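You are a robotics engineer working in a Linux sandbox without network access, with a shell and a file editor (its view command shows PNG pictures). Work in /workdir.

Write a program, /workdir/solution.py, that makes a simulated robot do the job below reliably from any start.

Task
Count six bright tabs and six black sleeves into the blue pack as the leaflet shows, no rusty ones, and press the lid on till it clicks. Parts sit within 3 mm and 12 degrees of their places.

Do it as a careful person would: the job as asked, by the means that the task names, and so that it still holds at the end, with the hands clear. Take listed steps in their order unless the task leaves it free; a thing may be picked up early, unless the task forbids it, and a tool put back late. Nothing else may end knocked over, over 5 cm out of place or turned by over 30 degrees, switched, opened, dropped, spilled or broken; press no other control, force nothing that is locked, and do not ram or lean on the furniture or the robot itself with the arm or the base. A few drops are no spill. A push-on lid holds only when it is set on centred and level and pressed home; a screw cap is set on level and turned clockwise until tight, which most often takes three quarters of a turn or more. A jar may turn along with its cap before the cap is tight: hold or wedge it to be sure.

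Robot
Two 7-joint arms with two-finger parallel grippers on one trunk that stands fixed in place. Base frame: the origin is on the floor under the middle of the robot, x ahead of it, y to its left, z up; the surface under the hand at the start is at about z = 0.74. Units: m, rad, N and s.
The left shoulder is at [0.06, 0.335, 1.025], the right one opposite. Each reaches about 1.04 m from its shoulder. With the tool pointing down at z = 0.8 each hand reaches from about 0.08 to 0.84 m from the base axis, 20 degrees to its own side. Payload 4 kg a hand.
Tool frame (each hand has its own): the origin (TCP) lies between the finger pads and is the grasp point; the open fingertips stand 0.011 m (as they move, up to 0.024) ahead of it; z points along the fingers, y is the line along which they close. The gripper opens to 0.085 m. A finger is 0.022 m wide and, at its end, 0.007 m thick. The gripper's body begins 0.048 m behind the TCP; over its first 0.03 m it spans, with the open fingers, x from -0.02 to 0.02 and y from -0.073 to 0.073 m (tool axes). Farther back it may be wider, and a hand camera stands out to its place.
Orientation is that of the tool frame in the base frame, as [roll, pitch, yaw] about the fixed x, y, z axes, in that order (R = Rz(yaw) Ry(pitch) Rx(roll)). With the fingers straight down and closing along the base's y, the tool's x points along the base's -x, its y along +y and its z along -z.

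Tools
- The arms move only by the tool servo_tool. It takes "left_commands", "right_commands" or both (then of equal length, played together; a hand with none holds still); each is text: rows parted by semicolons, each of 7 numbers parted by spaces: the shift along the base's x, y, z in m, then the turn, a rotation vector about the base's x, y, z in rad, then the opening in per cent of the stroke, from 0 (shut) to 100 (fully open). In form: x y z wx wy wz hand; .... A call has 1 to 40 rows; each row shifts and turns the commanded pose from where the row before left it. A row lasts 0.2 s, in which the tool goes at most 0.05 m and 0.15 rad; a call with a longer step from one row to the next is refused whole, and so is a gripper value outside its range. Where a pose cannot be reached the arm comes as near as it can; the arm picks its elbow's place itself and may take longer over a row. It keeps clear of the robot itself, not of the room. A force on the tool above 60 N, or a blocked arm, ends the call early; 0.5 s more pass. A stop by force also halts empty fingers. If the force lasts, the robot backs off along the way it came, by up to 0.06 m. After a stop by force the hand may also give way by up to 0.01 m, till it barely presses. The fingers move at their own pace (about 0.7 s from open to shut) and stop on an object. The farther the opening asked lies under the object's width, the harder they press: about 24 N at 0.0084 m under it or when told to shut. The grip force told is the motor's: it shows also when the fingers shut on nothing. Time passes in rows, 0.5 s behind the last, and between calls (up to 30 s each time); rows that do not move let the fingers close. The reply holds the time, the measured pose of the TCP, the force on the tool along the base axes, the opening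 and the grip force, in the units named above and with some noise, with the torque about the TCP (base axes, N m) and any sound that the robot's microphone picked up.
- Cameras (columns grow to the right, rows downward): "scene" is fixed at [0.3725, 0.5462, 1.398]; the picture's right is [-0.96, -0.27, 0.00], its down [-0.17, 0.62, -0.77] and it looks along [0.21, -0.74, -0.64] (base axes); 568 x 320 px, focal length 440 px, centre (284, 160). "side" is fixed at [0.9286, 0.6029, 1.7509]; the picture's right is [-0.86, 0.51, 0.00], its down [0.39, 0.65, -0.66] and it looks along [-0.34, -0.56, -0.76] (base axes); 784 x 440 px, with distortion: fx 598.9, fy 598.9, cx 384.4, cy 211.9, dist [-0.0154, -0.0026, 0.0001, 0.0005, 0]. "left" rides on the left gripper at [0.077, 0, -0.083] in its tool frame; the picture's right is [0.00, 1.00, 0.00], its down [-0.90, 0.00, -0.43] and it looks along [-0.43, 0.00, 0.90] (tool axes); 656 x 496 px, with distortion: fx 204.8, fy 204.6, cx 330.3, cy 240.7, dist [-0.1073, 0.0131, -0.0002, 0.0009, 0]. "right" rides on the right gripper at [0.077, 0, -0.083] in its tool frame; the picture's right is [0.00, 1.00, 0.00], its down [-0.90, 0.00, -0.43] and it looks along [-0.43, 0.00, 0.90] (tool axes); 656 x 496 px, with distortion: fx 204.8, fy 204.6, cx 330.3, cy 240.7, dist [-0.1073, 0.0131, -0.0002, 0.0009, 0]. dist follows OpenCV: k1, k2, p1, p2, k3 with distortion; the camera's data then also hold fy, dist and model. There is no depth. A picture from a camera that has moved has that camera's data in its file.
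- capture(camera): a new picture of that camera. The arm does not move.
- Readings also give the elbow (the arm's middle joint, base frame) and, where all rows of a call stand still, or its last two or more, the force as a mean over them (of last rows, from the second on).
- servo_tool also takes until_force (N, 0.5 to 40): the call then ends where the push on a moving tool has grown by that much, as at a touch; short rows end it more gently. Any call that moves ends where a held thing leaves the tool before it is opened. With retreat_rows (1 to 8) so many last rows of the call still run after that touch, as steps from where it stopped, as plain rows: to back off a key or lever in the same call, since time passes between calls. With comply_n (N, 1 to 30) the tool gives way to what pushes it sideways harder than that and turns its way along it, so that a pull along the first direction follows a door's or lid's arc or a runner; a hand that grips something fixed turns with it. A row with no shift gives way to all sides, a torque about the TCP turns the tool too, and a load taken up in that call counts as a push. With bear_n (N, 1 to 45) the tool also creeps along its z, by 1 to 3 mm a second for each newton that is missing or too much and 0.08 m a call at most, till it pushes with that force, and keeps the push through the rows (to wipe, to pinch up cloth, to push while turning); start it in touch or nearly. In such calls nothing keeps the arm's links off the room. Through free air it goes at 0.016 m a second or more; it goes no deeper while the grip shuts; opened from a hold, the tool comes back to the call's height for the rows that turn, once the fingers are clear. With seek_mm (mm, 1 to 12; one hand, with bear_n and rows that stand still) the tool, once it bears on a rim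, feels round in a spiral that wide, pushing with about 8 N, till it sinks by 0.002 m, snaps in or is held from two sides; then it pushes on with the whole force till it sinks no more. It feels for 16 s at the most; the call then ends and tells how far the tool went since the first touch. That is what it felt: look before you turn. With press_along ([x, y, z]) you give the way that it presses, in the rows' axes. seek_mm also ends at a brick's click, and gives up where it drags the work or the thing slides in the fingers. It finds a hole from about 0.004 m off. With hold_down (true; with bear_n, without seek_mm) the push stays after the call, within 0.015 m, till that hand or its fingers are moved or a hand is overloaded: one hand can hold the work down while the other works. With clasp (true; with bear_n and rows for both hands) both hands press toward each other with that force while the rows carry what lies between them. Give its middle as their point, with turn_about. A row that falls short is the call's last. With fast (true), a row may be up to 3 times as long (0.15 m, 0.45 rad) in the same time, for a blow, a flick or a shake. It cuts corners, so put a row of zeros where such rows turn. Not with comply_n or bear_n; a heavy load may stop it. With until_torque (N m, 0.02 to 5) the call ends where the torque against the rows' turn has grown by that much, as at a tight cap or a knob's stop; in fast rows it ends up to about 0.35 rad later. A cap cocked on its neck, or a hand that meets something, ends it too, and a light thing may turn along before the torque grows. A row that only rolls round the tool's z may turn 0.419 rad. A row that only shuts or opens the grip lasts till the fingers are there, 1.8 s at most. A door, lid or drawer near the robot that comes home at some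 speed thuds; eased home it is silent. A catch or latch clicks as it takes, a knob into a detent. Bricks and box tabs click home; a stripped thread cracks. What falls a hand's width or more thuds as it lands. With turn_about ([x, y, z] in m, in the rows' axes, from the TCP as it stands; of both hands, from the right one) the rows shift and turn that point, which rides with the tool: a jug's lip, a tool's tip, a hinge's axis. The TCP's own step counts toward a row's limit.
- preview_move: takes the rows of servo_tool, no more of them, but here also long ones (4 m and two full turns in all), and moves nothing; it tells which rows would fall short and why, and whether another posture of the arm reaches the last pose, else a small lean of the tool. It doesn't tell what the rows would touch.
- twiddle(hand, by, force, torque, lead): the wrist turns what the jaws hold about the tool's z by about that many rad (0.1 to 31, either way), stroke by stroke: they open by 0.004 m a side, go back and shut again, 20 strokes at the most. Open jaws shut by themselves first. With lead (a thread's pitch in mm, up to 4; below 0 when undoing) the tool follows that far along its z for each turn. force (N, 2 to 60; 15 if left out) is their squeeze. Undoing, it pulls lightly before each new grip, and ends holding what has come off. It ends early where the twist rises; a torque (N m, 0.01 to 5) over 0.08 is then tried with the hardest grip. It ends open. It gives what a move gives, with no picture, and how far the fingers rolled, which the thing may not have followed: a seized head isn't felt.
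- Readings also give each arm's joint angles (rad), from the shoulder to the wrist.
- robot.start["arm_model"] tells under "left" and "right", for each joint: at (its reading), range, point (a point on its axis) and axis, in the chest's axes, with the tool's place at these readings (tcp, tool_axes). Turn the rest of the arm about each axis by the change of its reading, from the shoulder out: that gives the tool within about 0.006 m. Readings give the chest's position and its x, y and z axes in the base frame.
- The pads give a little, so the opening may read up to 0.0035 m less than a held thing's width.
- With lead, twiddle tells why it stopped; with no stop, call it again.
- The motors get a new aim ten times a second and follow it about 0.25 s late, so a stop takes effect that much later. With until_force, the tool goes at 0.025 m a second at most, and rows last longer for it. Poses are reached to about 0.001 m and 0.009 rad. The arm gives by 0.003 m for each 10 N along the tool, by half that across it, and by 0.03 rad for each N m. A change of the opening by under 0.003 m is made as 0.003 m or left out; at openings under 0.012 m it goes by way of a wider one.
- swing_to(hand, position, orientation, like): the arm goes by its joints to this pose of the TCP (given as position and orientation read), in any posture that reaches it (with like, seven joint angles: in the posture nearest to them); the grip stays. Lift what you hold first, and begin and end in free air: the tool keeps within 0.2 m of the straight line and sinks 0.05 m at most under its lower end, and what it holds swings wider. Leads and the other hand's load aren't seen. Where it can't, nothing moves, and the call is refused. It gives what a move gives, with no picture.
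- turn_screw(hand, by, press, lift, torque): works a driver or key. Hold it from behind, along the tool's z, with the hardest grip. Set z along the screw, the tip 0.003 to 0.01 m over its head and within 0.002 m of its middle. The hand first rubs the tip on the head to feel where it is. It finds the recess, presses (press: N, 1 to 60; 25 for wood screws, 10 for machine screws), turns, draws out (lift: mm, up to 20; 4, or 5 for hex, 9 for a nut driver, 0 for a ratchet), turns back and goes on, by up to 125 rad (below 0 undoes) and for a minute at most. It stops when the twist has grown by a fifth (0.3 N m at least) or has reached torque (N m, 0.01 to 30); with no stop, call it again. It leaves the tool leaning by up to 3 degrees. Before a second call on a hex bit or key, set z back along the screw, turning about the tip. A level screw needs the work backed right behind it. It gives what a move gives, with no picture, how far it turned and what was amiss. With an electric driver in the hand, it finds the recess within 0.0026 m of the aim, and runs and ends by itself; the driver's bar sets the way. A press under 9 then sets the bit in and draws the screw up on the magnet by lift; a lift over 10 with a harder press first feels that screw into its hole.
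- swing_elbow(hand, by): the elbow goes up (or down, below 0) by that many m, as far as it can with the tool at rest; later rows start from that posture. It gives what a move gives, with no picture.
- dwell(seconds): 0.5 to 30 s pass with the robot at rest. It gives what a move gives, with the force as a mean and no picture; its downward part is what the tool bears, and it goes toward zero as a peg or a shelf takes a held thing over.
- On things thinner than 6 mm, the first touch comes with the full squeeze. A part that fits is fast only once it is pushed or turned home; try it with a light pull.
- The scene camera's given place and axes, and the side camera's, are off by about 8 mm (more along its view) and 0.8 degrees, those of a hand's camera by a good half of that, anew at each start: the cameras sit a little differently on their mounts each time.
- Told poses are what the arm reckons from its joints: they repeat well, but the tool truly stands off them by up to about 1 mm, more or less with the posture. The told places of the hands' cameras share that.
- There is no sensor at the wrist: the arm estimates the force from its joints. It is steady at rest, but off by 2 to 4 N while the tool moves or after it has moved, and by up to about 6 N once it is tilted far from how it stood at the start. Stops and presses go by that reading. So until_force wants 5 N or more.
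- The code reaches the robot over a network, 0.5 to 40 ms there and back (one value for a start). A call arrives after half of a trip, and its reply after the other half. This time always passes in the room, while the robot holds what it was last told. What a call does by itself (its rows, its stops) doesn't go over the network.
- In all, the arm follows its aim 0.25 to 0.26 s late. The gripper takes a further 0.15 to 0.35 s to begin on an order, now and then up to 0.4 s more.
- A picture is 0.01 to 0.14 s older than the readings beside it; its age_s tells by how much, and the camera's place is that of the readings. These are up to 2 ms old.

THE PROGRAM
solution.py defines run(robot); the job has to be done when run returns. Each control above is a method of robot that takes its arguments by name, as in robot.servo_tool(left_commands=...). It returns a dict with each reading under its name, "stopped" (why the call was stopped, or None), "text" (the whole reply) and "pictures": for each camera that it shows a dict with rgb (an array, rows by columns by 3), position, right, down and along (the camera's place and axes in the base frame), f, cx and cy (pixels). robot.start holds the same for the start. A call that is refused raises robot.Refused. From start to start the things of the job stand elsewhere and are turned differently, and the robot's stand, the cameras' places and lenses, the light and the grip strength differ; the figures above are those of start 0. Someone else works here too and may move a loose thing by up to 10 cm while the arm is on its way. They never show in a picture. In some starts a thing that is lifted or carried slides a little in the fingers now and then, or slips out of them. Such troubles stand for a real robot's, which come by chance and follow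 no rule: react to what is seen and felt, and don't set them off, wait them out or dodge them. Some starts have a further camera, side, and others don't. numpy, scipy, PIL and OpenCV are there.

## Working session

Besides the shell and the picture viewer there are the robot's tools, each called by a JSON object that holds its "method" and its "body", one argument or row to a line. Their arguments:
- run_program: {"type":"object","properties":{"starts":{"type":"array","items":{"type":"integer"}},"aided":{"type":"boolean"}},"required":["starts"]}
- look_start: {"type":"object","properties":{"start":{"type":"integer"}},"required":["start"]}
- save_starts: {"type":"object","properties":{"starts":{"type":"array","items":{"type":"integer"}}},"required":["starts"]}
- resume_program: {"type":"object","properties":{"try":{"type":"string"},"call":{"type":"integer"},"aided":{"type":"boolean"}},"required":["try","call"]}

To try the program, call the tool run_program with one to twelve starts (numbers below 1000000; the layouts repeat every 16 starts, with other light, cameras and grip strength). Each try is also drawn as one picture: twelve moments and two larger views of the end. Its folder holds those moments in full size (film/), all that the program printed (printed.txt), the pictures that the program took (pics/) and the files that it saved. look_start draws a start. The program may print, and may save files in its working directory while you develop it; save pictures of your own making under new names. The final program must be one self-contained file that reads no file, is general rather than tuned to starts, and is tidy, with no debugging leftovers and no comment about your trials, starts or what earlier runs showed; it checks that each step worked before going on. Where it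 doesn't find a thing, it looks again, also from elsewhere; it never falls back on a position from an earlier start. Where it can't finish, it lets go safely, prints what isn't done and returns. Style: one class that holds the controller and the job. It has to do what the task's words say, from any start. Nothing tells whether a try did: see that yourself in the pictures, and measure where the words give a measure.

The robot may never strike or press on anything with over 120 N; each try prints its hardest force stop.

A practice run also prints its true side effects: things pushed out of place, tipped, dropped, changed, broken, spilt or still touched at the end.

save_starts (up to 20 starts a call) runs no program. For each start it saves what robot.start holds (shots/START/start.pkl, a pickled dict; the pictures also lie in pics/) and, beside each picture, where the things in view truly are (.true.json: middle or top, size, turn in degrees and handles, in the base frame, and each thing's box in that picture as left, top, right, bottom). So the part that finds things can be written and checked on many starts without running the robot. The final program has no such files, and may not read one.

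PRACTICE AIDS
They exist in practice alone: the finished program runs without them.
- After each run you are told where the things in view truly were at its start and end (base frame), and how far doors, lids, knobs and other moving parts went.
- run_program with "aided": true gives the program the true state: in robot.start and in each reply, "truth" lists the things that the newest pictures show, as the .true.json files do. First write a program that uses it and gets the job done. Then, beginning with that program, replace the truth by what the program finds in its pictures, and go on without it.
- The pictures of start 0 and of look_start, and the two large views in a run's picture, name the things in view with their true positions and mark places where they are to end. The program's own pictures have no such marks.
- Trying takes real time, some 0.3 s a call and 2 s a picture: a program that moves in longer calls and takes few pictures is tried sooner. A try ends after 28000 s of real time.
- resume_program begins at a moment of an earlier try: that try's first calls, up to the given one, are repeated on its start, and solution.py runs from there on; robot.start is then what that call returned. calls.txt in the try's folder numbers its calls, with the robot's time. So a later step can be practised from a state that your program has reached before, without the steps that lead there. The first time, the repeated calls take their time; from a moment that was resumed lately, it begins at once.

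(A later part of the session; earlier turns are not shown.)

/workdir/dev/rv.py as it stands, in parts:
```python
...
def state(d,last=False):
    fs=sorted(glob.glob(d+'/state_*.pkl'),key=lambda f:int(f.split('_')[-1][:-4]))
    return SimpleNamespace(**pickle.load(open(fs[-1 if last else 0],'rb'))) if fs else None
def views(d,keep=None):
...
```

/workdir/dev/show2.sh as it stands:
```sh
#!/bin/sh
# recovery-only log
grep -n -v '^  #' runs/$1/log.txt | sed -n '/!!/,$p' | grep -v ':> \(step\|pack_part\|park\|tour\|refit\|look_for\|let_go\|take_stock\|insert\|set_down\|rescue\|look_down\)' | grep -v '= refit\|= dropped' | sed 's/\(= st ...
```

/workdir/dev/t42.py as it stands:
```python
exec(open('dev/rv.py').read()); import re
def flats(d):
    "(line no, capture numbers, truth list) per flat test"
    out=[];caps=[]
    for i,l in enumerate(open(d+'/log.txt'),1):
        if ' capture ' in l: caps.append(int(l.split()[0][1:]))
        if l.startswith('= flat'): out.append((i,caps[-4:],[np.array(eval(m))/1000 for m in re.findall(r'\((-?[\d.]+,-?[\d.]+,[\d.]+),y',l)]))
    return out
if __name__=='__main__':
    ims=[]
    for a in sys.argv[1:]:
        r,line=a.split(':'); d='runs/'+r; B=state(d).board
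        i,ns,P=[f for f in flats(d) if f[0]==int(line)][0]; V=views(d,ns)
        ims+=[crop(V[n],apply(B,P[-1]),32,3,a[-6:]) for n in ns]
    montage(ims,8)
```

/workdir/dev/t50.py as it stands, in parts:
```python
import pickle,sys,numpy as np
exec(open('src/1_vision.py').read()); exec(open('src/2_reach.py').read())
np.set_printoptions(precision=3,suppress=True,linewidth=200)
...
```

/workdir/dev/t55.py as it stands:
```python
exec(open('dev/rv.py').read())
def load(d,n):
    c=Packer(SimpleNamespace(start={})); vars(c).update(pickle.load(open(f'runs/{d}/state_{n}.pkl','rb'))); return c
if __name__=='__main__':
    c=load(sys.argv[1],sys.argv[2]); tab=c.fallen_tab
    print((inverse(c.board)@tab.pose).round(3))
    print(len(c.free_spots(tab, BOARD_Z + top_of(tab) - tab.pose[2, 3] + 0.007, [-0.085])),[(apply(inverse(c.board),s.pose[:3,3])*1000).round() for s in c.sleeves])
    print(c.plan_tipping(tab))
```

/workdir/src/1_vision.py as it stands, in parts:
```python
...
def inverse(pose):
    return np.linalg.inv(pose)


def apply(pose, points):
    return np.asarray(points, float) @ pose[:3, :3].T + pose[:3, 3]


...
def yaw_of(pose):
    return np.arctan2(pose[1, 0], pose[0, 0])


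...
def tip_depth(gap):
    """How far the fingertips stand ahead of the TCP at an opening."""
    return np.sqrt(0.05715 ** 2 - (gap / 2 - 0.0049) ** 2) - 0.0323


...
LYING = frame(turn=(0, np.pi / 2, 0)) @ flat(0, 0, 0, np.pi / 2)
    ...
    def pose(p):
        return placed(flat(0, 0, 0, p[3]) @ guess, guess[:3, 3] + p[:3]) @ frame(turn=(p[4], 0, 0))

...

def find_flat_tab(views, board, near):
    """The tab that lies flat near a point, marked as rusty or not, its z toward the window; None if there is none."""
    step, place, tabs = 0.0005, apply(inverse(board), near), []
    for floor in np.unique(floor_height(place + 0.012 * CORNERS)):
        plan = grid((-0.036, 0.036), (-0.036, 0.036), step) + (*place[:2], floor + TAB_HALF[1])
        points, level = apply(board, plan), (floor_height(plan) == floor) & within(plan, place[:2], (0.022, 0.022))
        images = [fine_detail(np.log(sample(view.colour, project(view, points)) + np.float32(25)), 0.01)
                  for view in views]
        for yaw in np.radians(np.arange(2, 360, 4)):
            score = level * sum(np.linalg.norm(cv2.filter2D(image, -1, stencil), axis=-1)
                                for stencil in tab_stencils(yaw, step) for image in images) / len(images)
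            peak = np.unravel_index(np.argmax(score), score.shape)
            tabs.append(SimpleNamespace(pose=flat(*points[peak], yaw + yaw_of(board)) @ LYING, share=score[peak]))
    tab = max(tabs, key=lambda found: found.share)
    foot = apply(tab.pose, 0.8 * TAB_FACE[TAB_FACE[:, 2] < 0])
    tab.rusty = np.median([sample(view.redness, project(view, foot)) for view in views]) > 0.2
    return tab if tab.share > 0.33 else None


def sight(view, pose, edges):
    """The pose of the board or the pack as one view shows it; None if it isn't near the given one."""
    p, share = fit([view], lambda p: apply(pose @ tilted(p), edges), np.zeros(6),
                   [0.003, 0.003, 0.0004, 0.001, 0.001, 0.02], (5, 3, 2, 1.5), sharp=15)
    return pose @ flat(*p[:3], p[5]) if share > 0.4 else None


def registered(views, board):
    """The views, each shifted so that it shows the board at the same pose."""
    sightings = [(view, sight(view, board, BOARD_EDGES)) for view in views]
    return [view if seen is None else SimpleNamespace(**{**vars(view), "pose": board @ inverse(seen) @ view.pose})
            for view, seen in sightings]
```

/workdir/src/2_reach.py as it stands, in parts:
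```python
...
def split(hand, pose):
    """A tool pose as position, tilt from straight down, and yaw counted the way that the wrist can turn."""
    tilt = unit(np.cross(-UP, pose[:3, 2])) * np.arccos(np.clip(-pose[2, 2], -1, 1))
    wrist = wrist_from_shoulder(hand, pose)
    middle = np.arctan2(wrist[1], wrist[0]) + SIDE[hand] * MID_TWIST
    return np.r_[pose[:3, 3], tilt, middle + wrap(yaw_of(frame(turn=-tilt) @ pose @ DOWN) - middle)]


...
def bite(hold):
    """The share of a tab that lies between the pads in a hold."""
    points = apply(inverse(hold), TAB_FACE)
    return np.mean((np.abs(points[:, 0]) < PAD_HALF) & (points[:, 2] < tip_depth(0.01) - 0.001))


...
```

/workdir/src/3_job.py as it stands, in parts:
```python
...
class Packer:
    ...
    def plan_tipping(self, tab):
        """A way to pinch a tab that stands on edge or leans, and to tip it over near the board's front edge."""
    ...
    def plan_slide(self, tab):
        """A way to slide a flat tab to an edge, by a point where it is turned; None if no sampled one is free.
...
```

{"method": "run_program", "body": {
  "starts": [2,7,9,3,5,8,10,11],
  "aided": true
}}

```text
start 2: the program ran to its end; ended at 2768 s after 1474 calls; force stops 0; side effects: none; picture: runs/026_start2/film.png
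truly, at the start (base frame, m): bright steel tab middle [0.575, 0.194, 0.764], turned -91.0 degrees; black plastic sleeve middle [0.501, -0.038, 0.759], turned 55.0 degrees; black plastic sleeve middle [0.501, 0.131, 0.759], turned 77.0 degrees; bright steel tab middle [0.623, 0.139, 0.764], turned -91.0 degrees; black plastic sleeve middle [0.52, 0.099, 0.759], turned -126.0 degrees; black plastic sleeve middle [0.595, 0.059, 0.759], turned -71.0 degrees; black plastic sleeve middle [0.519, -0.258, 0.759], turned 94.0 degrees; black plastic sleeve middle [0.747, -0.114, 0.75], turned 22.0 degrees; bright steel tab middle [0.615, -0.267, 0.764], turned -91.0 degrees; clear pack lid middle [0.673, -0.006, 0.765], turned 71.0 degrees; blue pack middle [0.575, -0.045, 0.755], turned -91.0 degrees; counting work board middle [0.604, -0.046, 0.75], turned -91.0 degrees
truly, at the end (base frame, m): bright steel tab middle [0.588, -0.009, 0.765], turned -91.0 degrees; black plastic sleeve middle [0.454, -0.093, 0.75], turned 68.0 degrees; bright steel tab middle [0.588, -0.032, 0.765], turned -91.0 degrees; black plastic sleeve middle [0.501, 0.131, 0.759], turned 77.0 degrees; bright steel tab middle [0.588, 0.014, 0.765], turned -91.0 degrees; black plastic sleeve middle [0.52, 0.099, 0.759], turned -126.0 degrees; black plastic sleeve middle [0.595, 0.059, 0.759], turned -71.0 degrees; bright steel tab middle [0.516, -0.094, 0.749], turned -88.0 degrees; bright steel tab middle [0.586, -0.079, 0.765], turned -91.0 degrees; black plastic sleeve middle [0.519, -0.258, 0.759], turned 94.0 degrees; black plastic sleeve middle [0.747, -0.114, 0.75], turned 22.0 degrees; bright steel tab middle [0.56, -0.167, 0.76], turned -26.0 degrees; clear pack lid middle [0.432, 0.059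, 0.756], turned 89.0 degrees; rusty reject tab middle [0.573, 0.122, 0.764], turned -91.0 degrees; rusty reject tab middle [0.616, -0.195, 0.764], turned -91.0 degrees; blue pack middle [0.573, -0.044, 0.755], turned -91.0 degrees
Setback: dropped on purpose.
Setback: dropped on purpose.
Setback: the fallen tab isn't where it was.
Not done: 2 tabs and 6 sleeves are missing from the pack, and the lid isn't pressed on.
cpu 472

start 7: the program ran to its end; ended at 972 s after 486 calls; force stops 0; side effects: none; picture: runs/026_start7/film.png
truly, at the start (base frame, m): bright steel tab middle [0.625, 0.154, 0.764], turned -87.0 degrees; black plastic sleeve middle [0.716, -0.181, 0.759], turned 138.0 degrees; bright steel tab middle [0.63, 0.046, 0.764], turned -87.0 degrees; black plastic sleeve middle [0.581, 0.122, 0.759], turned -34.0 degrees; bright steel tab middle [0.677, 0.103, 0.764], turned -87.0 degrees; black plastic sleeve middle [0.619, 0.21, 0.75], turned 179.0 degrees; black plastic sleeve middle [0.796, -0.226, 0.75], turned -82.0 degrees; bright steel tab middle [0.644, -0.251, 0.764], turned -87.0 degrees; bright steel tab middle [0.646, -0.287, 0.764], turned -87.0 degrees; black plastic sleeve middle [0.545, -0.014, 0.744], turned 93.0 degrees; black plastic sleeve middle [0.583, -0.322, 0.759], turned 17.0 degrees; bright steel tab middle [0.696, -0.303, 0.764], turned -87.0 degrees; clear pack lid middle [0.756, -0.059, 0.765], turned -106.0 degrees; rusty reject tab middle [0.693, -0.231, 0.764], turned -87.0 degrees; rusty reject tab middle [0.628, 0.082, 0.764], turned -87.0 degrees; blue pack middle [0.641, -0.084, 0.755], turned -87.0 degrees
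truly, at the end (base frame, m): bright steel tab middle [0.653, -0.049, 0.765], turned -87.0 degrees; black plastic sleeve middle [0.52, -0.091, 0.75], turned 138.0 degrees; bright steel tab middle [0.654, -0.072, 0.765], turned -88.0 degrees; black plastic sleeve middle [0.581, 0.122, 0.759], turned -34.0 degrees; bright steel tab middle [0.652, -0.025, 0.765], turned -88.0 degrees; black plastic sleeve middle [0.619, 0.21, 0.75], turned 179.0 degrees; black plastic sleeve middle [0.796, -0.226, 0.75], turned -82.0 degrees; bright steel tab middle [0.655, -0.096, 0.765], turned -88.0 degrees; bright steel tab middle [0.686, -0.154, 0.749], turned -37.0 degrees; black plastic sleeve middle [0.545, -0.014, 0.744], turned 93.0 degrees; black plastic sleeve middle [0.583, -0.322, 0.759], turned 17.0 degrees; bright steel tab middle [0.657, -0.118, 0.765], turned -88.0 degrees; clear pack lid middle [0.487, 0.108, 0.756], turned -88.0 degrees; rusty reject tab middle [0.628, 0.082, 0.764], turned -87.0 degrees; rusty reject tab middle [0.693, -0.231, 0.764], turned -87.0 degrees; blue pack middle [0.641, -0.084, 0.755], turned -88.0 degrees
Setback: dropped on purpose.
Setback: a part slipped from the fingers.
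Setback: no bright tab was found within reach.
Setback: no bright tab was found within reach.
Setback: no bright tab was found within reach.
Setback: no bright tab was found within reach.
Setback: no bright tab was found within reach.
Not done: 1 tabs and 6 sleeves are missing from the pack, and the lid isn't pressed on.
cpu 307

start 9: the program ran to its end; ended at 904 s after 491 calls; force stops 0; side effects: none; picture: runs/026_start9/film.png
truly, at the start (base frame, m): bright steel tab middle [0.674, 0.107, 0.764], turned -94.0 degrees; black plastic sleeve middle [0.641, -0.23, 0.759], turned 29.0 degrees; black plastic sleeve middle [0.52, -0.177, 0.75], turned -2.0 degrees; bright steel tab middle [0.72, 0.05, 0.764], turned -94.0 degrees; black plastic sleeve middle [0.748, 0.049, 0.759], turned -13.0 degrees; black plastic sleeve middle [0.742, -0.261, 0.759], turned 34.0 degrees; black plastic sleeve middle [0.603, -0.085, 0.759], turned -84.0 degrees; black plastic sleeve middle [0.572, -0.122, 0.744], turned 76.0 degrees; clear pack lid middle [0.756, -0.107, 0.765], turned -82.0 degrees; rusty reject tab middle [0.669, 0.036, 0.764], turned -94.0 degrees; blue pack middle [0.663, -0.131, 0.755], turned -94.0 degrees; counting work board middle [0.693, -0.133, 0.75], turned -94.0 degrees
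truly, at the end (base frame, m): bright steel tab middle [0.678, -0.099, 0.765], turned -94.0 degrees; black plastic sleeve middle [0.547, -0.073, 0.75], turned 10.0 degrees; bright steel tab middle [0.677, -0.122, 0.765], turned -94.0 degrees; black plastic sleeve middle [0.52, -0.177, 0.75], turned -2.0 degrees; bright steel tab middle [0.68, -0.076, 0.765], turned -94.0 degrees; black plastic sleeve middle [0.748, 0.049, 0.759], turned -13.0 degrees; black plastic sleeve middle [0.742, -0.261, 0.759], turned 34.0 degrees; bright steel tab middle [0.672, -0.193, 0.765], turned -95.0 degrees; bright steel tab middle [0.675, -0.146, 0.765], turned -94.0 degrees; black plastic sleeve middle [0.603, -0.085, 0.759], turned -84.0 degrees; black plastic sleeve middle [0.572, -0.122, 0.744], turned 76.0 degrees; bright steel tab middle [0.673, -0.169, 0.765], turned -94.0 degrees; clear pack lid middle [0.756, -0.107, 0.765], turned -82.0 degrees; rusty reject tab middle [0.697, -0.283, 0.764], turned -94.0 degrees; blue pack middle [0.662, -0.133, 0.755], turned -94.0 degrees; counting work board middle [0.693, -0.133, 0.75], turned -94.0 degrees
Setback: dropped on purpose.
Setback: dropped on purpose.
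Setback: the fingers found nothing.
Setback: the fingers found nothing.
Done: six tabs and six sleeves are packed, and the lid clicked.
cpu 135

start 3: the program ran to its end; ended at 782 s after 448 calls; force stops 0; side effects: none; picture: runs/026_start3/film.png
truly, at the start (base frame, m): bright steel tab middle [0.587, 0.246, 0.764], turned -88.0 degrees; black plastic sleeve middle [0.716, 0.151, 0.759], turned 0.0 degrees; black plastic sleeve middle [0.541, 0.19, 0.759], turned 26.0 degrees; bright steel tab middle [0.638, 0.193, 0.764], turned -88.0 degrees; black plastic sleeve middle [0.693, 0.137, 0.759], turned -17.0 degrees; black plastic sleeve middle [0.666, 0.183, 0.759], turned -100.0 degrees; black plastic sleeve middle [0.693, -0.245, 0.759], turned 47.0 degrees; black plastic sleeve middle [0.541, -0.21, 0.759], turned -29.0 degrees; bright steel tab middle [0.649, -0.212, 0.764], turned -88.0 degrees; clear pack lid middle [0.739, -0.085, 0.765], turned 84.0 degrees; rusty reject tab middle [0.647, -0.14, 0.764], turned -88.0 degrees; blue pack middle [0.598, 0.007, 0.755], turned -88.0 degrees; counting work board middle [0.628, 0.008, 0.75], turned -88.0 degrees
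truly, at the end (base frame, m): bright steel tab middle [0.612, 0.02, 0.765], turned -88.0 degrees; black plastic sleeve middle [0.716, 0.151, 0.759], turned 0.0 degrees; bright steel tab middle [0.611, 0.043, 0.765], turned -89.0 degrees; black plastic sleeve middle [0.541, 0.19, 0.759], turned 26.0 degrees; bright steel tab middle [0.611, 0.067, 0.765], turned -88.0 degrees; black plastic sleeve middle [0.693, 0.137, 0.759], turned -17.0 degrees; black plastic sleeve middle [0.666, 0.183, 0.759], turned -100.0 degrees; bright steel tab middle [0.635, -0.053, 0.754], turned -164.0 degrees; bright steel tab middle [0.613, -0.004, 0.765], turned -88.0 degrees; black plastic sleeve middle [0.693, -0.245, 0.759], turned 47.0 degrees; black plastic sleeve middle [0.541, -0.21, 0.759], turned -29.0 degrees; bright steel tab middle [0.614, -0.027, 0.765], turned -88.0 degrees; clear pack lid middle [0.453, 0.053, 0.756], turned 92.0 degrees; rusty reject tab middle [0.647, -0.14, 0.764], turned -88.0 degrees; blue pack middle [0.598, 0.007, 0.755], turned -88.0 degrees; counting work board middle [0.628, 0.008, 0.75], turned -88.0 degrees
Setback: dropped on purpose.
Setback: a part slipped from the fingers.
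Setback: no bright tab was found within reach.
Setback: no bright tab was found within reach.
Setback: no bright tab was found within reach.
Setback: no bright tab was found within reach.
Setback: no bright tab was found within reach.
Not done: 1 tabs and 6 sleeves are missing from the pack, and the lid isn't pressed on.
cpu 174

start 5: the program ran to its end; ended at 528 s after 293 calls; force stops 0; side effects: none; picture: runs/026_start5/film.png
truly, at the start (base frame, m): bright steel tab middle [0.666, 0.233, 0.764], turned -87.0 degrees; black plastic sleeve middle [0.572, 0.193, 0.75], turned 83.0 degrees; bright steel tab middle [0.671, 0.125, 0.764], turned -87.0 degrees; black plastic sleeve middle [0.599, 0.083, 0.759], turned 120.0 degrees; bright steel tab middle [0.719, 0.181, 0.764], turned -87.0 degrees; black plastic sleeve middle [0.829, 0.132, 0.75], turned -53.0 degrees; black plastic sleeve middle [0.635, -0.179, 0.759], turned 126.0 degrees; black plastic sleeve middle [0.774, -0.234, 0.759], turned 84.0 degrees; black plastic sleeve middle [0.585, -0.038, 0.75], turned 4.0 degrees; clear pack lid middle [0.774, -0.001, 0.765], turned -87.0 degrees; rusty reject tab middle [0.669, 0.161, 0.764], turned -87.0 degrees; rusty reject tab middle [0.733, -0.152, 0.764], turned -87.0 degrees; blue pack middle [0.682, -0.005, 0.755], turned -87.0 degrees; counting work board middle [0.712, -0.004, 0.75], turned -87.0 degrees
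truly, at the end (base frame, m): bright steel tab middle [0.695, 0.006, 0.765], turned -87.0 degrees; black plastic sleeve middle [0.572, 0.193, 0.75], turned 83.0 degrees; bright steel tab middle [0.694, 0.029, 0.765], turned -87.0 degrees; black plastic sleeve middle [0.599, 0.083, 0.759], turned 120.0 degrees; bright steel tab middle [0.693, 0.053, 0.765], turned -88.0 degrees; black plastic sleeve middle [0.829, 0.132, 0.75], turned -53.0 degrees; black plastic sleeve middle [0.635, -0.179, 0.759], turned 126.0 degrees; bright steel tab middle [0.697, -0.041, 0.765], turned -87.0 degrees; bright steel tab middle [0.697, -0.018, 0.765], turned -87.0 degrees; black plastic sleeve middle [0.774, -0.234, 0.759], turned 84.0 degrees; black plastic sleeve middle [0.585, -0.038, 0.75], turned 4.0 degrees; bright steel tab middle [0.698, -0.064, 0.765], turned -87.0 degrees; clear pack lid middle [0.774, -0.001, 0.765], turned -87.0 degrees; rusty reject tab middle [0.669, 0.161, 0.764], turned -87.0 degrees; rusty reject tab middle [0.733, -0.152, 0.764], turned -87.0 degrees
Setback: dropped on purpose.
Setback: dropped on purpose.
Done: six tabs and six sleeves are packed, and the lid clicked.
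cpu 77

start 8: the program ran to its end; ended at 446 s after 263 calls; force stops 0; side effects: none; picture: runs/026_start8/film.png
truly, at the start (base frame, m): bright steel tab middle [0.681, 0.189, 0.764], turned -94.0 degrees; black plastic sleeve middle [0.761, 0.214, 0.759], turned -133.0 degrees; black plastic sleeve middle [0.584, 0.213, 0.75], turned 67.0 degrees; black plastic sleeve middle [0.63, -0.209, 0.759], turned -84.0 degrees; black plastic sleeve middle [0.559, -0.284, 0.75], turned 54.0 degrees; bright steel tab middle [0.649, -0.252, 0.764], turned -94.0 degrees; black plastic sleeve middle [0.832, -0.049, 0.75], turned -48.0 degrees; black plastic sleeve middle [0.644, -0.328, 0.75], turned 35.0 degrees; bright steel tab middle [0.698, -0.273, 0.764], turned -94.0 degrees; clear pack lid middle [0.761, -0.056, 0.765], turned -94.0 degrees; rusty reject tab middle [0.703, -0.201, 0.764], turned -94.0 degrees; rusty reject tab middle [0.676, 0.117, 0.764], turned -94.0 degrees; blue pack middle [0.669, -0.05, 0.755], turned -94.0 degrees; counting work board middle [0.699, -0.052, 0.75], turned -94.0 degrees
truly, at the end (base frame, m): bright steel tab middle [0.685, -0.04, 0.765], turned -94.0 degrees; black plastic sleeve middle [0.761, 0.214, 0.759], turned -133.0 degrees; bright steel tab middle [0.686, -0.016, 0.765], turned -95.0 degrees; black plastic sleeve middle [0.584, 0.213, 0.75], turned 67.0 degrees; bright steel tab middle [0.688, 0.008, 0.765], turned -94.0 degrees; black plastic sleeve middle [0.63, -0.209, 0.759], turned -84.0 degrees; black plastic sleeve middle [0.559, -0.284, 0.75], turned 54.0 degrees; bright steel tab middle [0.679, -0.11, 0.765], turned -94.0 degrees; bright steel tab middle [0.683,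 -0.063, 0.765], turned -95.0 degrees; black plastic sleeve middle [0.832, -0.049, 0.75], turned -48.0 degrees; black plastic sleeve middle [0.644, -0.328, 0.75], turned 35.0 degrees; bright steel tab middle [0.68, -0.086, 0.765], turned 86.0 degrees; clear pack lid middle [0.761, -0.056, 0.765], turned -94.0 degrees; rusty reject tab middle [0.703, -0.201, 0.764], turned -94.0 degrees; rusty reject tab middle [0.676, 0.117, 0.764], turned -94.0 degrees; blue pack middle [0.669, -0.05, 0.755], turned -94.0 degrees
Setback: dropped on purpose.
Setback: a part slipped from the fingers.
Done: six tabs and six sleeves are packed, and the lid clicked.
cpu 62

start 10: the program ran to its end; ended at 1081 s after 502 calls; force stops 0; side effects: none; picture: runs/026_start10/film.png
truly, at the start (base frame, m): bright steel tab middle [0.68, 0.135, 0.764], turned -94.0 degrees; black plastic sleeve middle [0.761, 0.104, 0.759], turned 126.0 degrees; bright steel tab middle [0.673, 0.027, 0.764], turned -94.0 degrees; black plastic sleeve middle [0.575, -0.004, 0.75], turned 178.0 degrees; bright steel tab middle [0.727, 0.078, 0.764], turned -94.0 degrees; black plastic sleeve middle [0.775, 0.022, 0.759], turned 129.0 degrees; black plastic sleeve middle [0.587, -0.336, 0.759], turned -50.0 degrees; bright steel tab middle [0.654, -0.27, 0.764], turned -94.0 degrees; black plastic sleeve middle [0.654, -0.205, 0.759], turned 48.0 degrees; black plastic sleeve middle [0.682, -0.426, 0.75], turned -119.0 degrees; bright steel tab middle [0.7, -0.327, 0.764], turned -94.0 degrees; clear pack lid middle [0.786, -0.21, 0.765], turned 86.0 degrees; rusty reject tab middle [0.705, -0.255, 0.764], turned -94.0 degrees; blue pack middle [0.67, -0.104, 0.755], turned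 -94.0 degrees; counting work board middle [0.7, -0.106, 0.75], turned -94.0 degrees
truly, at the end (base frame, m): bright steel tab middle [0.688, -0.069, 0.765], turned -94.0 degrees; black plastic sleeve middle [0.761, 0.104, 0.759], turned 126.0 degrees; bright steel tab middle [0.686, -0.093, 0.765], turned -93.0 degrees; black plastic sleeve middle [0.575, -0.004, 0.75], turned 178.0 degrees; bright steel tab middle [0.689, -0.045, 0.765], turned -94.0 degrees; black plastic sleeve middle [0.775, 0.022, 0.759], turned 129.0 degrees; black plastic sleeve middle [0.587, -0.336, 0.759], turned -50.0 degrees; bright steel tab middle [0.683, -0.14, 0.765], turned -94.0 degrees; bright steel tab middle [0.684, -0.116, 0.765], turned -94.0 degrees; black plastic sleeve middle [0.654, -0.205, 0.759], turned 48.0 degrees; black plastic sleeve middle [0.682, -0.426, 0.75], turned -119.0 degrees; bright steel tab middle [0.681, -0.163, 0.765], turned -94.0 degrees; clear pack lid middle [0.786, -0.21, 0.765], turned 86.0 degrees; rusty reject tab middle [0.705, -0.255, 0.764], turned -94.0 degrees; blue pack middle [0.671, -0.103, 0.755], turned -94.0 degrees; rusty reject tab middle [0.676, 0.063, 0.764], turned -94.0 degrees
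Setback: dropped on purpose.
Setback: dropped on purpose.
Done: six tabs and six sleeves are packed, and the lid clicked.
cpu 255

start 11: the program ran to its end; ended at 842 s after 431 calls; force stops 0; side effects: none; picture: runs/026_start11/film.png
truly, at the start (base frame, m): bright steel tab middle [0.654, 0.254, 0.764], turned -85.0 degrees; black plastic sleeve middle [0.593, 0.233, 0.759], turned 65.0 degrees; bright steel tab middle [0.663, 0.146, 0.764], turned -85.0 degrees; black plastic sleeve middle [0.576, 0.156, 0.745], turned 98.0 degrees; bright steel tab middle [0.709, 0.205, 0.764], turned -85.0 degrees; black plastic sleeve middle [0.611, 0.326, 0.75], turned -107.0 degrees; black plastic sleeve middle [0.595, -0.111, 0.75], turned 66.0 degrees; bright steel tab middle [0.689, -0.15, 0.764], turned -85.0 degrees; bright steel tab middle [0.692, -0.186, 0.764], turned -85.0 degrees; black plastic sleeve middle [0.658, -0.094, 0.759], turned 73.0 degrees; black plastic sleeve middle [0.851, -0.152, 0.75], turned 115.0 degrees; clear pack lid middle [0.701, -0.316, 0.756], turned -153.0 degrees; rusty reject tab middle [0.737, -0.128, 0.764], turned -85.0 degrees; rusty reject tab middle [0.66, 0.182, 0.764], turned -85.0 degrees; blue pack middle [0.68, 0.016, 0.755], turned -85.0 degrees; counting work board middle [0.71, 0.019, 0.75], turned -85.0 degrees
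truly, at the end (base frame, m): bright steel tab middle [0.689, 0.053, 0.765], turned -85.0 degrees; black plastic sleeve middle [0.593, 0.233, 0.759], turned 65.0 degrees; bright steel tab middle [0.687, 0.076, 0.765], turned -85.0 degrees; black plastic sleeve middle [0.576, 0.156, 0.745], turned 98.0 degrees; bright steel tab middle [0.694, 0.005, 0.765], turned -85.0 degrees; black plastic sleeve middle [0.611, 0.326, 0.75], turned -107.0 degrees; black plastic sleeve middle [0.595, -0.111, 0.75], turned 66.0 degrees; bright steel tab middle [0.696, -0.017, 0.765], turned -85.0 degrees; bright steel tab middle [0.691, 0.029, 0.765], turned -85.0 degrees; black plastic sleeve middle [0.658, -0.094, 0.759], turned 73.0 degrees; black plastic sleeve middle [0.851, -0.152, 0.75], turned 115.0 degrees; bright steel tab middle [0.698, -0.041, 0.765], turned -85.0 degrees; clear pack lid middle [0.701, -0.316, 0.756], turned -153.0 degrees; rusty reject tab middle [0.66, 0.182, 0.764], turned -85.0 degrees; rusty reject tab middle [0.737, -0.128, 0.764], turned -85.0 degrees
Setback: dropped on purpose.
Setback: dropped on purpose.
Done: six tabs and six sleeves are packed, and the lid clicked.
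cpu 157
```

```bash
cd /workdir && for s in 2 7 3 9 10 11; do echo "== $s"; sh dev/show2.sh 026_start$s | sed 's/,749,/,/g; s/,t90//g; s/ 0*\([01]\{6\}\)000000/ \1/' | grep -v 'make_room\|within reach' | head -21 | cut -c1-140; done
```

```text
== 2

66:!! step dropped on purpose
111:= stock bRbbbbRb 000000 None
196:!! step dropped on purpose
241:= stock bRbbR 000010 (207,-1,760,y88 s1.16)
253:= flat (207,-1,760,y-90 s0.51) (205,-1,760,y0) > slide right n42 to (118,-38,760,y180) [-0.5]
275:= flat (133,-33,760,y14 s0.39) (132,-33,760,y-75) > slide right n32 to (118,-38,760,y180) [-0.3]
294:= flat None (121,-41,760,y65)
295:!! step the fallen tab isn't where it was
338:= stock bRbbR 000010 (23,4,757,y-76 L0.94 s0.97)
350:= flat None (22,4,758,y12,t69)
465:> pick_lid right cost0.8 lean0/0 (-41,67,765,y162 s0.89)
470:> pick right cost0.8 lean0/0 (-41,67,765,y162 s0.89) [0.5]
475:= lid (-41,67,765,y162 s0.89) (-41,67,765,y162,t0) [1.9]
495:> pick right cost4.3 lean0/20 (23,4,757,y-76 L0.94 s0.97) [0.7] [-1.8]
548:= stock RR 111010 (50,-86,750,y94 s3.27)
562:= flat None (49,-87,y3)
568:> pick right cost0.3 lean0/0 (-5,-103,759,y143 s0.96) [-0.3] [-0.6]
599:> pick right cost0.4 lean0/0 (49,-150,750,y150 s0.96) [-1.0] [-0.7]
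630:> pick right cost0.4 lean0/0 (49,-150,750,y150 s0.96) [0.1] [0.4]
662:> pick right cost0.4 lean0/0 (49,-150,750,y150 s0.96) [0.1] [0.2]
== 7

91:!! step dropped on purpose
136:= stock bRbbRb 000100 (71,11,y-39 s2.38)
148:= flat (71,11,y-38 s0.42) (71,12,y50)
197:!! step a part slipped from the fingers
242:= stock bRbbR 000110 (71,11,y142 s2.42)
373:> pick_lid right cost2.1 lean7/7 (-20,85,765,y-18 s0.91)
378:> pick right cost2.1 lean7/7 (-20,86,765,y-18 s0.91) [0.1]
385:= lid (-20,86,765,y-18 s0.91) (-20,86,765,y-19,t0) [1.6]
410:> pick right cost0.6 lean0/0 (99,40,759,y60 s1.00) [-0.8] [-1.0]
481:= stock RR 111110 (71,11,y141 s1.84)
556:= flat (70,11,y-38 s0.41) (71,12,y50)
617:= flat (71,11,y-42 s0.40) (71,12,y50)
664:= stock RR 111110 (71,11,y-40 s1.83)
== 3

65:!! step dropped on purpose
110:= stock bRbbbbRb 000000 None
148:!! step a part slipped from the fingers
193:= stock bRbbRb 000100 (61,5,754,y-159 L0.88 s1.96)
205:= flat None (61,5,754,y-76,t108)
239:= flat None (61,5,754,y-76,t107)
353:> pick_lid right cost1.4 lean0/0 (96,107,765,y172 s0.89)
358:> pick right cost1.4 lean0/0 (96,108,765,y172 s0.89) [0.1]
366:= lid (96,108,765,y172 s0.89) (96,109,765,y172,t0) [0.9]
432:= stock RR 111110 (61,5,754,y-160 L0.92 s1.28)
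493:= stock RR 111110 (61,5,754,y-159 L0.91 s1.30)
554:= stock RR 111110 (61,5,754,y19 L0.91 s1.30)
615:= stock RR 111110 (61,5,754,y20 L0.93 s1.32)
== 9

65:!! step dropped on purpose
110:= stock bRbbbbRb 000000 None
123:!! step dropped on purpose
168:= stock bRbbbRb 000000 (102,-32,758,y-4 L-0.33 s0.76)
180:= flat None (102,-31,760,y179,t118)
376:> pick right cost1.3 lean0/0 (99,-43,759,y117 s0.98) [0.3] [-0.2]
403:> pick right cost4.0 lean0/20 (102,-32,758,y-4 L-0.33 s0.76) [-0.2] [-0.4]
460:= stock RbR 111110 None
472:!! step the fingers found nothing
571:= stock RR 111110 (-146,-90,y100 s2.99)
585:= flat (-146,-90,y98 s0.55) (-146,-90,y9) > slide left n41 to (-194,-106,y-90) [-0.8]
609:= flat (-191,-98,y178 s0.56) (-191,-98,y87) > slide left n26 to (-170,-106,y-90) [-0.8]
629:= flat (-167,-105,y-118 s0.55) (-168,-105,y153) > slide left n10 to (-170,-106,y-90) [-0.9]
649:= flat (-169,-105,y-90 s0.55) (-169,-105,y182)
650:> pick right cost10.9 lean33/57 (-169,-105,y-90 s2.99) [0.4] [-0.8]
== 10

90:!! step dropped on purpose
135:= stock bRbbbRb 000100 None
193:!! step dropped on purpose
238:= stock bRbR 000111 (-109,-32,762,y-178 s0.35)
252:= flat None (-106,-31,762,y3,t0)
253:> pick left cost4.4 lean0/20 (-109,-32,762,y-178 s0.35) [0.6] [-1.7]
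307:= stock bRbR 000111 (-208,-82,750,y2 s2.10)
321:= flat (-209,-82,y178 s0.49) (-209,-82,y90) > slide left n20 to (-266,-70,y180) [-1.1]
344:= flat (-260,-70,y178 s0.45) (-260,-69,y90) > slide left n6 to (-266,-66,y180) [-1.1]
364:= flat (-261,-69,y-178 s0.45) (-261,-69,y91) > slide left n6 to (-266,-62,y180) [-1.0]
384:= flat (-264,-65,y178 s0.45) (-263,-65,y90) > slide left n6 to (-266,-66,y180) [-1.0]
404:= flat (-264,-65,y178 s0.48) (-263,-65,y90) > slide left n6 to (-266,-66,y180) [-0.6]
423:= flat (-264,-66,y178 s0.47) (-263,-66,y89) > slide left n7 to (-266,-62,y180) [-0.6]
443:= flat (-264,-65,y178 s0.46) (-263,-65,y89) > slide left n6 to (-266,-62,y180) [-0.4]
463:= flat (-263,-62,y-178 s0.43) (-262,-63,y89) > slide left n6 to (-266,-62,y180) [-0.8]
483:= flat (-263,-62,y178 s0.46) (-263,-63,y87) > slide left n6 to (-266,-62,y180) [-1.0]
503:= flat (-264,-62,y178 s0.47) (-264,-62,y87) > slide left n6 to (-266,-62,y180) [-1.1]
526:= flat (-263,-62,y178 s0.46) (-264,-62,y87) > slide left n9 to (-266,-70,y180) [-1.1]
546:= flat (-263,-64,y178 s0.46) (-262,-64,y87) > slide left n7 to (-266,-62,y180) [-1.3]
569:= flat (-264,-64,y178 s0.47) (-263,-64,y89) > slide left n8 to (-266,-62,y180) [-1.1]
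== 11

66:!! step dropped on purpose
111:= stock bRbbbRb 000000 (100,-26,752,y-1 L0.98 s0.92)
123:= flat None (100,-25,754,y90)
124:> pick right cost5.4 lean0/20 (100,-26,752,y-1 L0.98 s0.92) [-0.3] [0.3]
178:= stock bRbbbRb 000000 (3,-86,y-89 s3.11)
192:= flat (4,-85,y-90 s0.52) (2,-86,y180) > slide left n8 to (7,-106,y-90) [-0.8]
212:= flat (7,-100,y-90 s0.55) (6,-99,y180) > slide left n12 to (-23,-106,y-90) [-0.2]
232:= flat (-9,-104,y-90 s0.57) (-10,-104,y180)
233:> pick left cost10.3 lean33/57 (-9,-104,y-90 s3.11) [-0.1] [9.3] [9.6] [-0.5]
323:!! step dropped on purpose
368:= stock RbRb 111000 (-90,6,753,y0 L-0.20 s1.40)
382:= flat None (-91,5,754,y90)
383:> pick left cost4.3 lean0/20 (-90,6,753,y0 L-0.20 s1.40) [0.4] [-1.7]
435:= stock RbRb 111000 (-52,-86,y-90 s2.99)
449:= flat (-52,-86,y90 s0.53) (-53,-86,y0) > slide left n30 to (-59,-106,y-90) [-0.6]
468:= flat (-49,-99,y22 s0.54) (-50,-99,y-70) > slide left n25 to (-51,-106,y-90) [-0.7]
491:= flat (-50,-99,y-42 s0.55) (-51,-99,y227) > slide left n13 to (-51,-106,y-90) [-0.4]
512:= flat (-51,-105,y-70 s0.57) (-53,-104,y199) > slide left n9 to (-55,-106,y-90) [-0.6]
532:= flat (-53,-104,y-90 s0.53) (-55,-104,y181)
533:> pick right cost12.0 lean33/57 (-53,-104,y-90 s2.99) [0.1] [2.7]
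```

```bash
cd /workdir && cat > dev/t58.py <<'E'
exec(open('dev/t55.py').read().split("if __name__")[0])
def at(d,line):
    "state saved first after a log line"
    L=open(f'runs/{d}/log.txt').readlines(); n=max(int(l.split()[0][1:]) for l in L[:line] if l.startswith('  #'))
    return load(d,min(k for k in (int(f.split('_')[-1][:-4]) for f in glob.glob(f'runs/{d}/state_*')) if k>=n))
if __name__=='__main__':
  for a in sys.argv[1:]:
    d,l=a.split(':'); c=at(d,int(l)); tab=c.fallen_tab; P=inverse(c.board)@tab.pose; t0=time.time()
    if abs(P[2,1])>.99: w=c.plan_slide(tab); o=w and (w.hand,len(w.poses),(apply(inverse(c.board),w.goal[:3,3])*1000).round())
    else: w=c.plan_tipping(tab); o=w and (w.hand,w.gap,round(bite(w.hold),2),(apply(inverse(c.board)@tab.pose@w.hold,(0,0,tip_depth(w.gap)))*1000).round())
    print(a,(P[:3,3]*1000).round(),'n',P[:3,1],'long',P[:3,2],o,'%.1fs'%(time.time()-t0))
E
python3 dev/t58.py 026_start3:205 026_start3:432 026_start2:350 026_start7:148 026_start9:180; python3 dev/t42.py 026_start3:205 026_start2:350 026_start2:294 026_start2:562
```

```text
026_start3:205 [ 62.   5. 754.] n [0.34 0.34 0.88] long [-0.84 -0.32  0.44] None 0.1s
026_start3:432 [ 62.   5. 755.] n [0.36 0.14 0.92] long [-0.87 -0.32  0.38] None 0.1s
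026_start2:350 [ 23.   5. 757.] n [-0.06  0.33  0.94] long [ 0.23 -0.91  0.33] None 0.1s
026_start7:148 [ 71.  11. 749.] n [-0.  0.  1.] long [ 0.79 -0.62  0.  ] None 9.0s
026_start9:180 [103. -32. 758.] n [ 0.21  0.92 -0.33] long [ 0.91 -0.06  0.41] None 0.1s
```

View /workdir/dev/a.png

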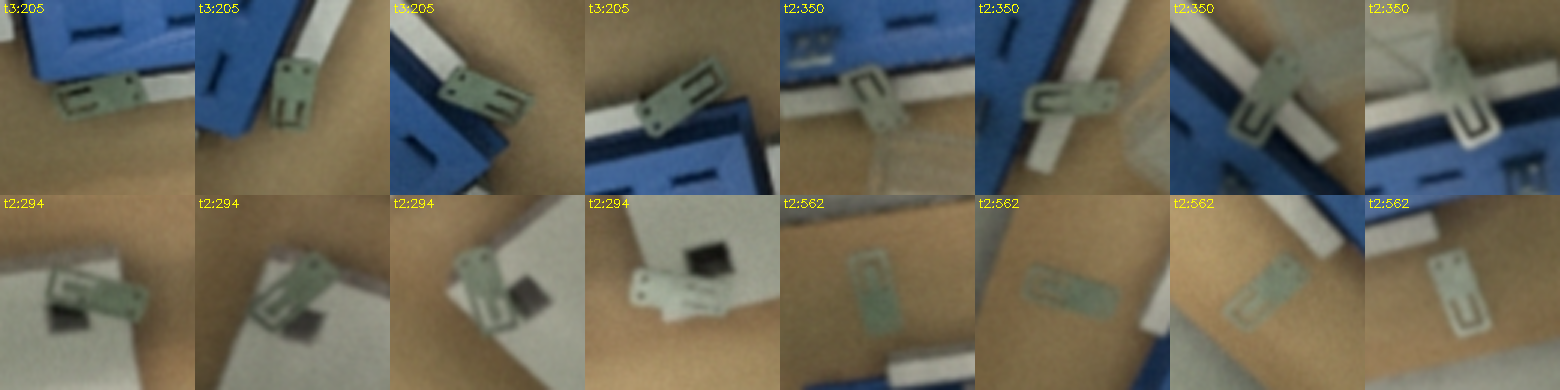

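```bash
cd /workdir && cat > dev/t59.py <<'E'
exec(open('dev/t42.py').read().split("if __name__")[0])
src=open('src/1_vision.py').read(); exec(src[src.index('def find_flat_tab'):src.index('def sight')].replace('> 0.33','> 0'))
for d in sys.argv[1:]:
    B=state(d).board; seen=set(); L=open(d+'/log.txt').readlines()
    for i,ns,P in flats(d):
        if not P or 'None' not in L[i-1]: continue
        k=tuple((P[0]*200).round())
        if k in seen: continue
        seen.add(k); V=views(d,ns); f=find_flat_tab(registered([V[n] for n in ns],B),B,apply(B,P[0]))
        Q=inverse(B)@f.pose@inverse(LYING); print(d[5:],i,'%.2f'%f.share,(Q[:3,3]*1000).round(),round(np.degrees(yaw_of(Q))),L[i-1][12:60].strip(),flush=True)
E
(python3 dev/t59.py runs/026_* > dev/o1.txt 2>&1 & python3 dev/t59.py runs/024_* runs/025_start66 > dev/o2.txt 2>&1; wait); cat dev/o1.txt dev/o2.txt | sort -k3,3
```

```text
024_start7 189 0.17 [ 33. -71. 749.] -2 (48.6,-87.8,754,y89,t90)
026_start11 123 0.19 [ 81. -14. 749.] 94 (100.2,-25.7,754,y90,t90)
026_start11 382 0.19 [-70.   4. 749.] 178 (-91.8,5.9,754,y90,t90)
024_start7 122 0.20 [ 82. -45. 749.] -90 (101.7,-23.2,759,y-1,t64)
026_start9 180 0.21 [102. -42. 749.] 174 (102.9,-31.5,760,y179,t118)
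024_start1 127 0.23 [-43. -10. 762.] -178 (-53.6,-18.7,775,y0,t0)
024_start48 144 0.23 [172.  25. 760.] 178 (150.7,6.5,765,y256,t90) (149.3,14.4,764,y0,t0)
026_start10 252 0.23 [-119.  -37.  760.] 90 (-106.6,-31.8,762,y3,t0)
025_start66 227 0.24 [-83. -28. 756.] -86 (-65.5,-19.9,775,y0,t0)
024_start1 453 0.25 [-50. -10. 762.] -2 (-30.7,-6.2,767,y89,t90)
026_start2 350 0.25 [  4. -10. 762.] 178 (22.7,4.2,758,y12,t69)
024_start2 144 0.26 [ 82. -32. 756.] 94 (96.4,-23.3,758,y166,t111)
026_start3 205 0.26 [ 39. -10. 762.] -2 (61.0,5.1,754,y-76,t108)
026_start2 294 0.27 [122. -41. 760.] -22 (121.7,-41.7,760,y65,t90)
024_start13 147 0.28 [ 84. -28. 756.] -90 (94.3,-32.3,759,y179,t114)
024_start2 506 0.29 [-196.  -35.  760.] 2 (-185.4,-32.1,765,y86,t90) (-167.4,-34.7,764,y0,
024_start6 122 0.30 [ 84. -27. 756.] -90 (91.6,-36.3,755,y-82,t67)
024_start4 183 0.31 [ 84. -11. 749.] 86 (84.2,-10.5,755,y-0,t115)
026_start2 562 0.31 [ 51. -87. 749.] -90 (49.6,-87.3,749,y3,t90)
024_start2 592 0.53 [ 84. -80. 749.] -134 (96.8,-87.3,749,y6,t90)
```

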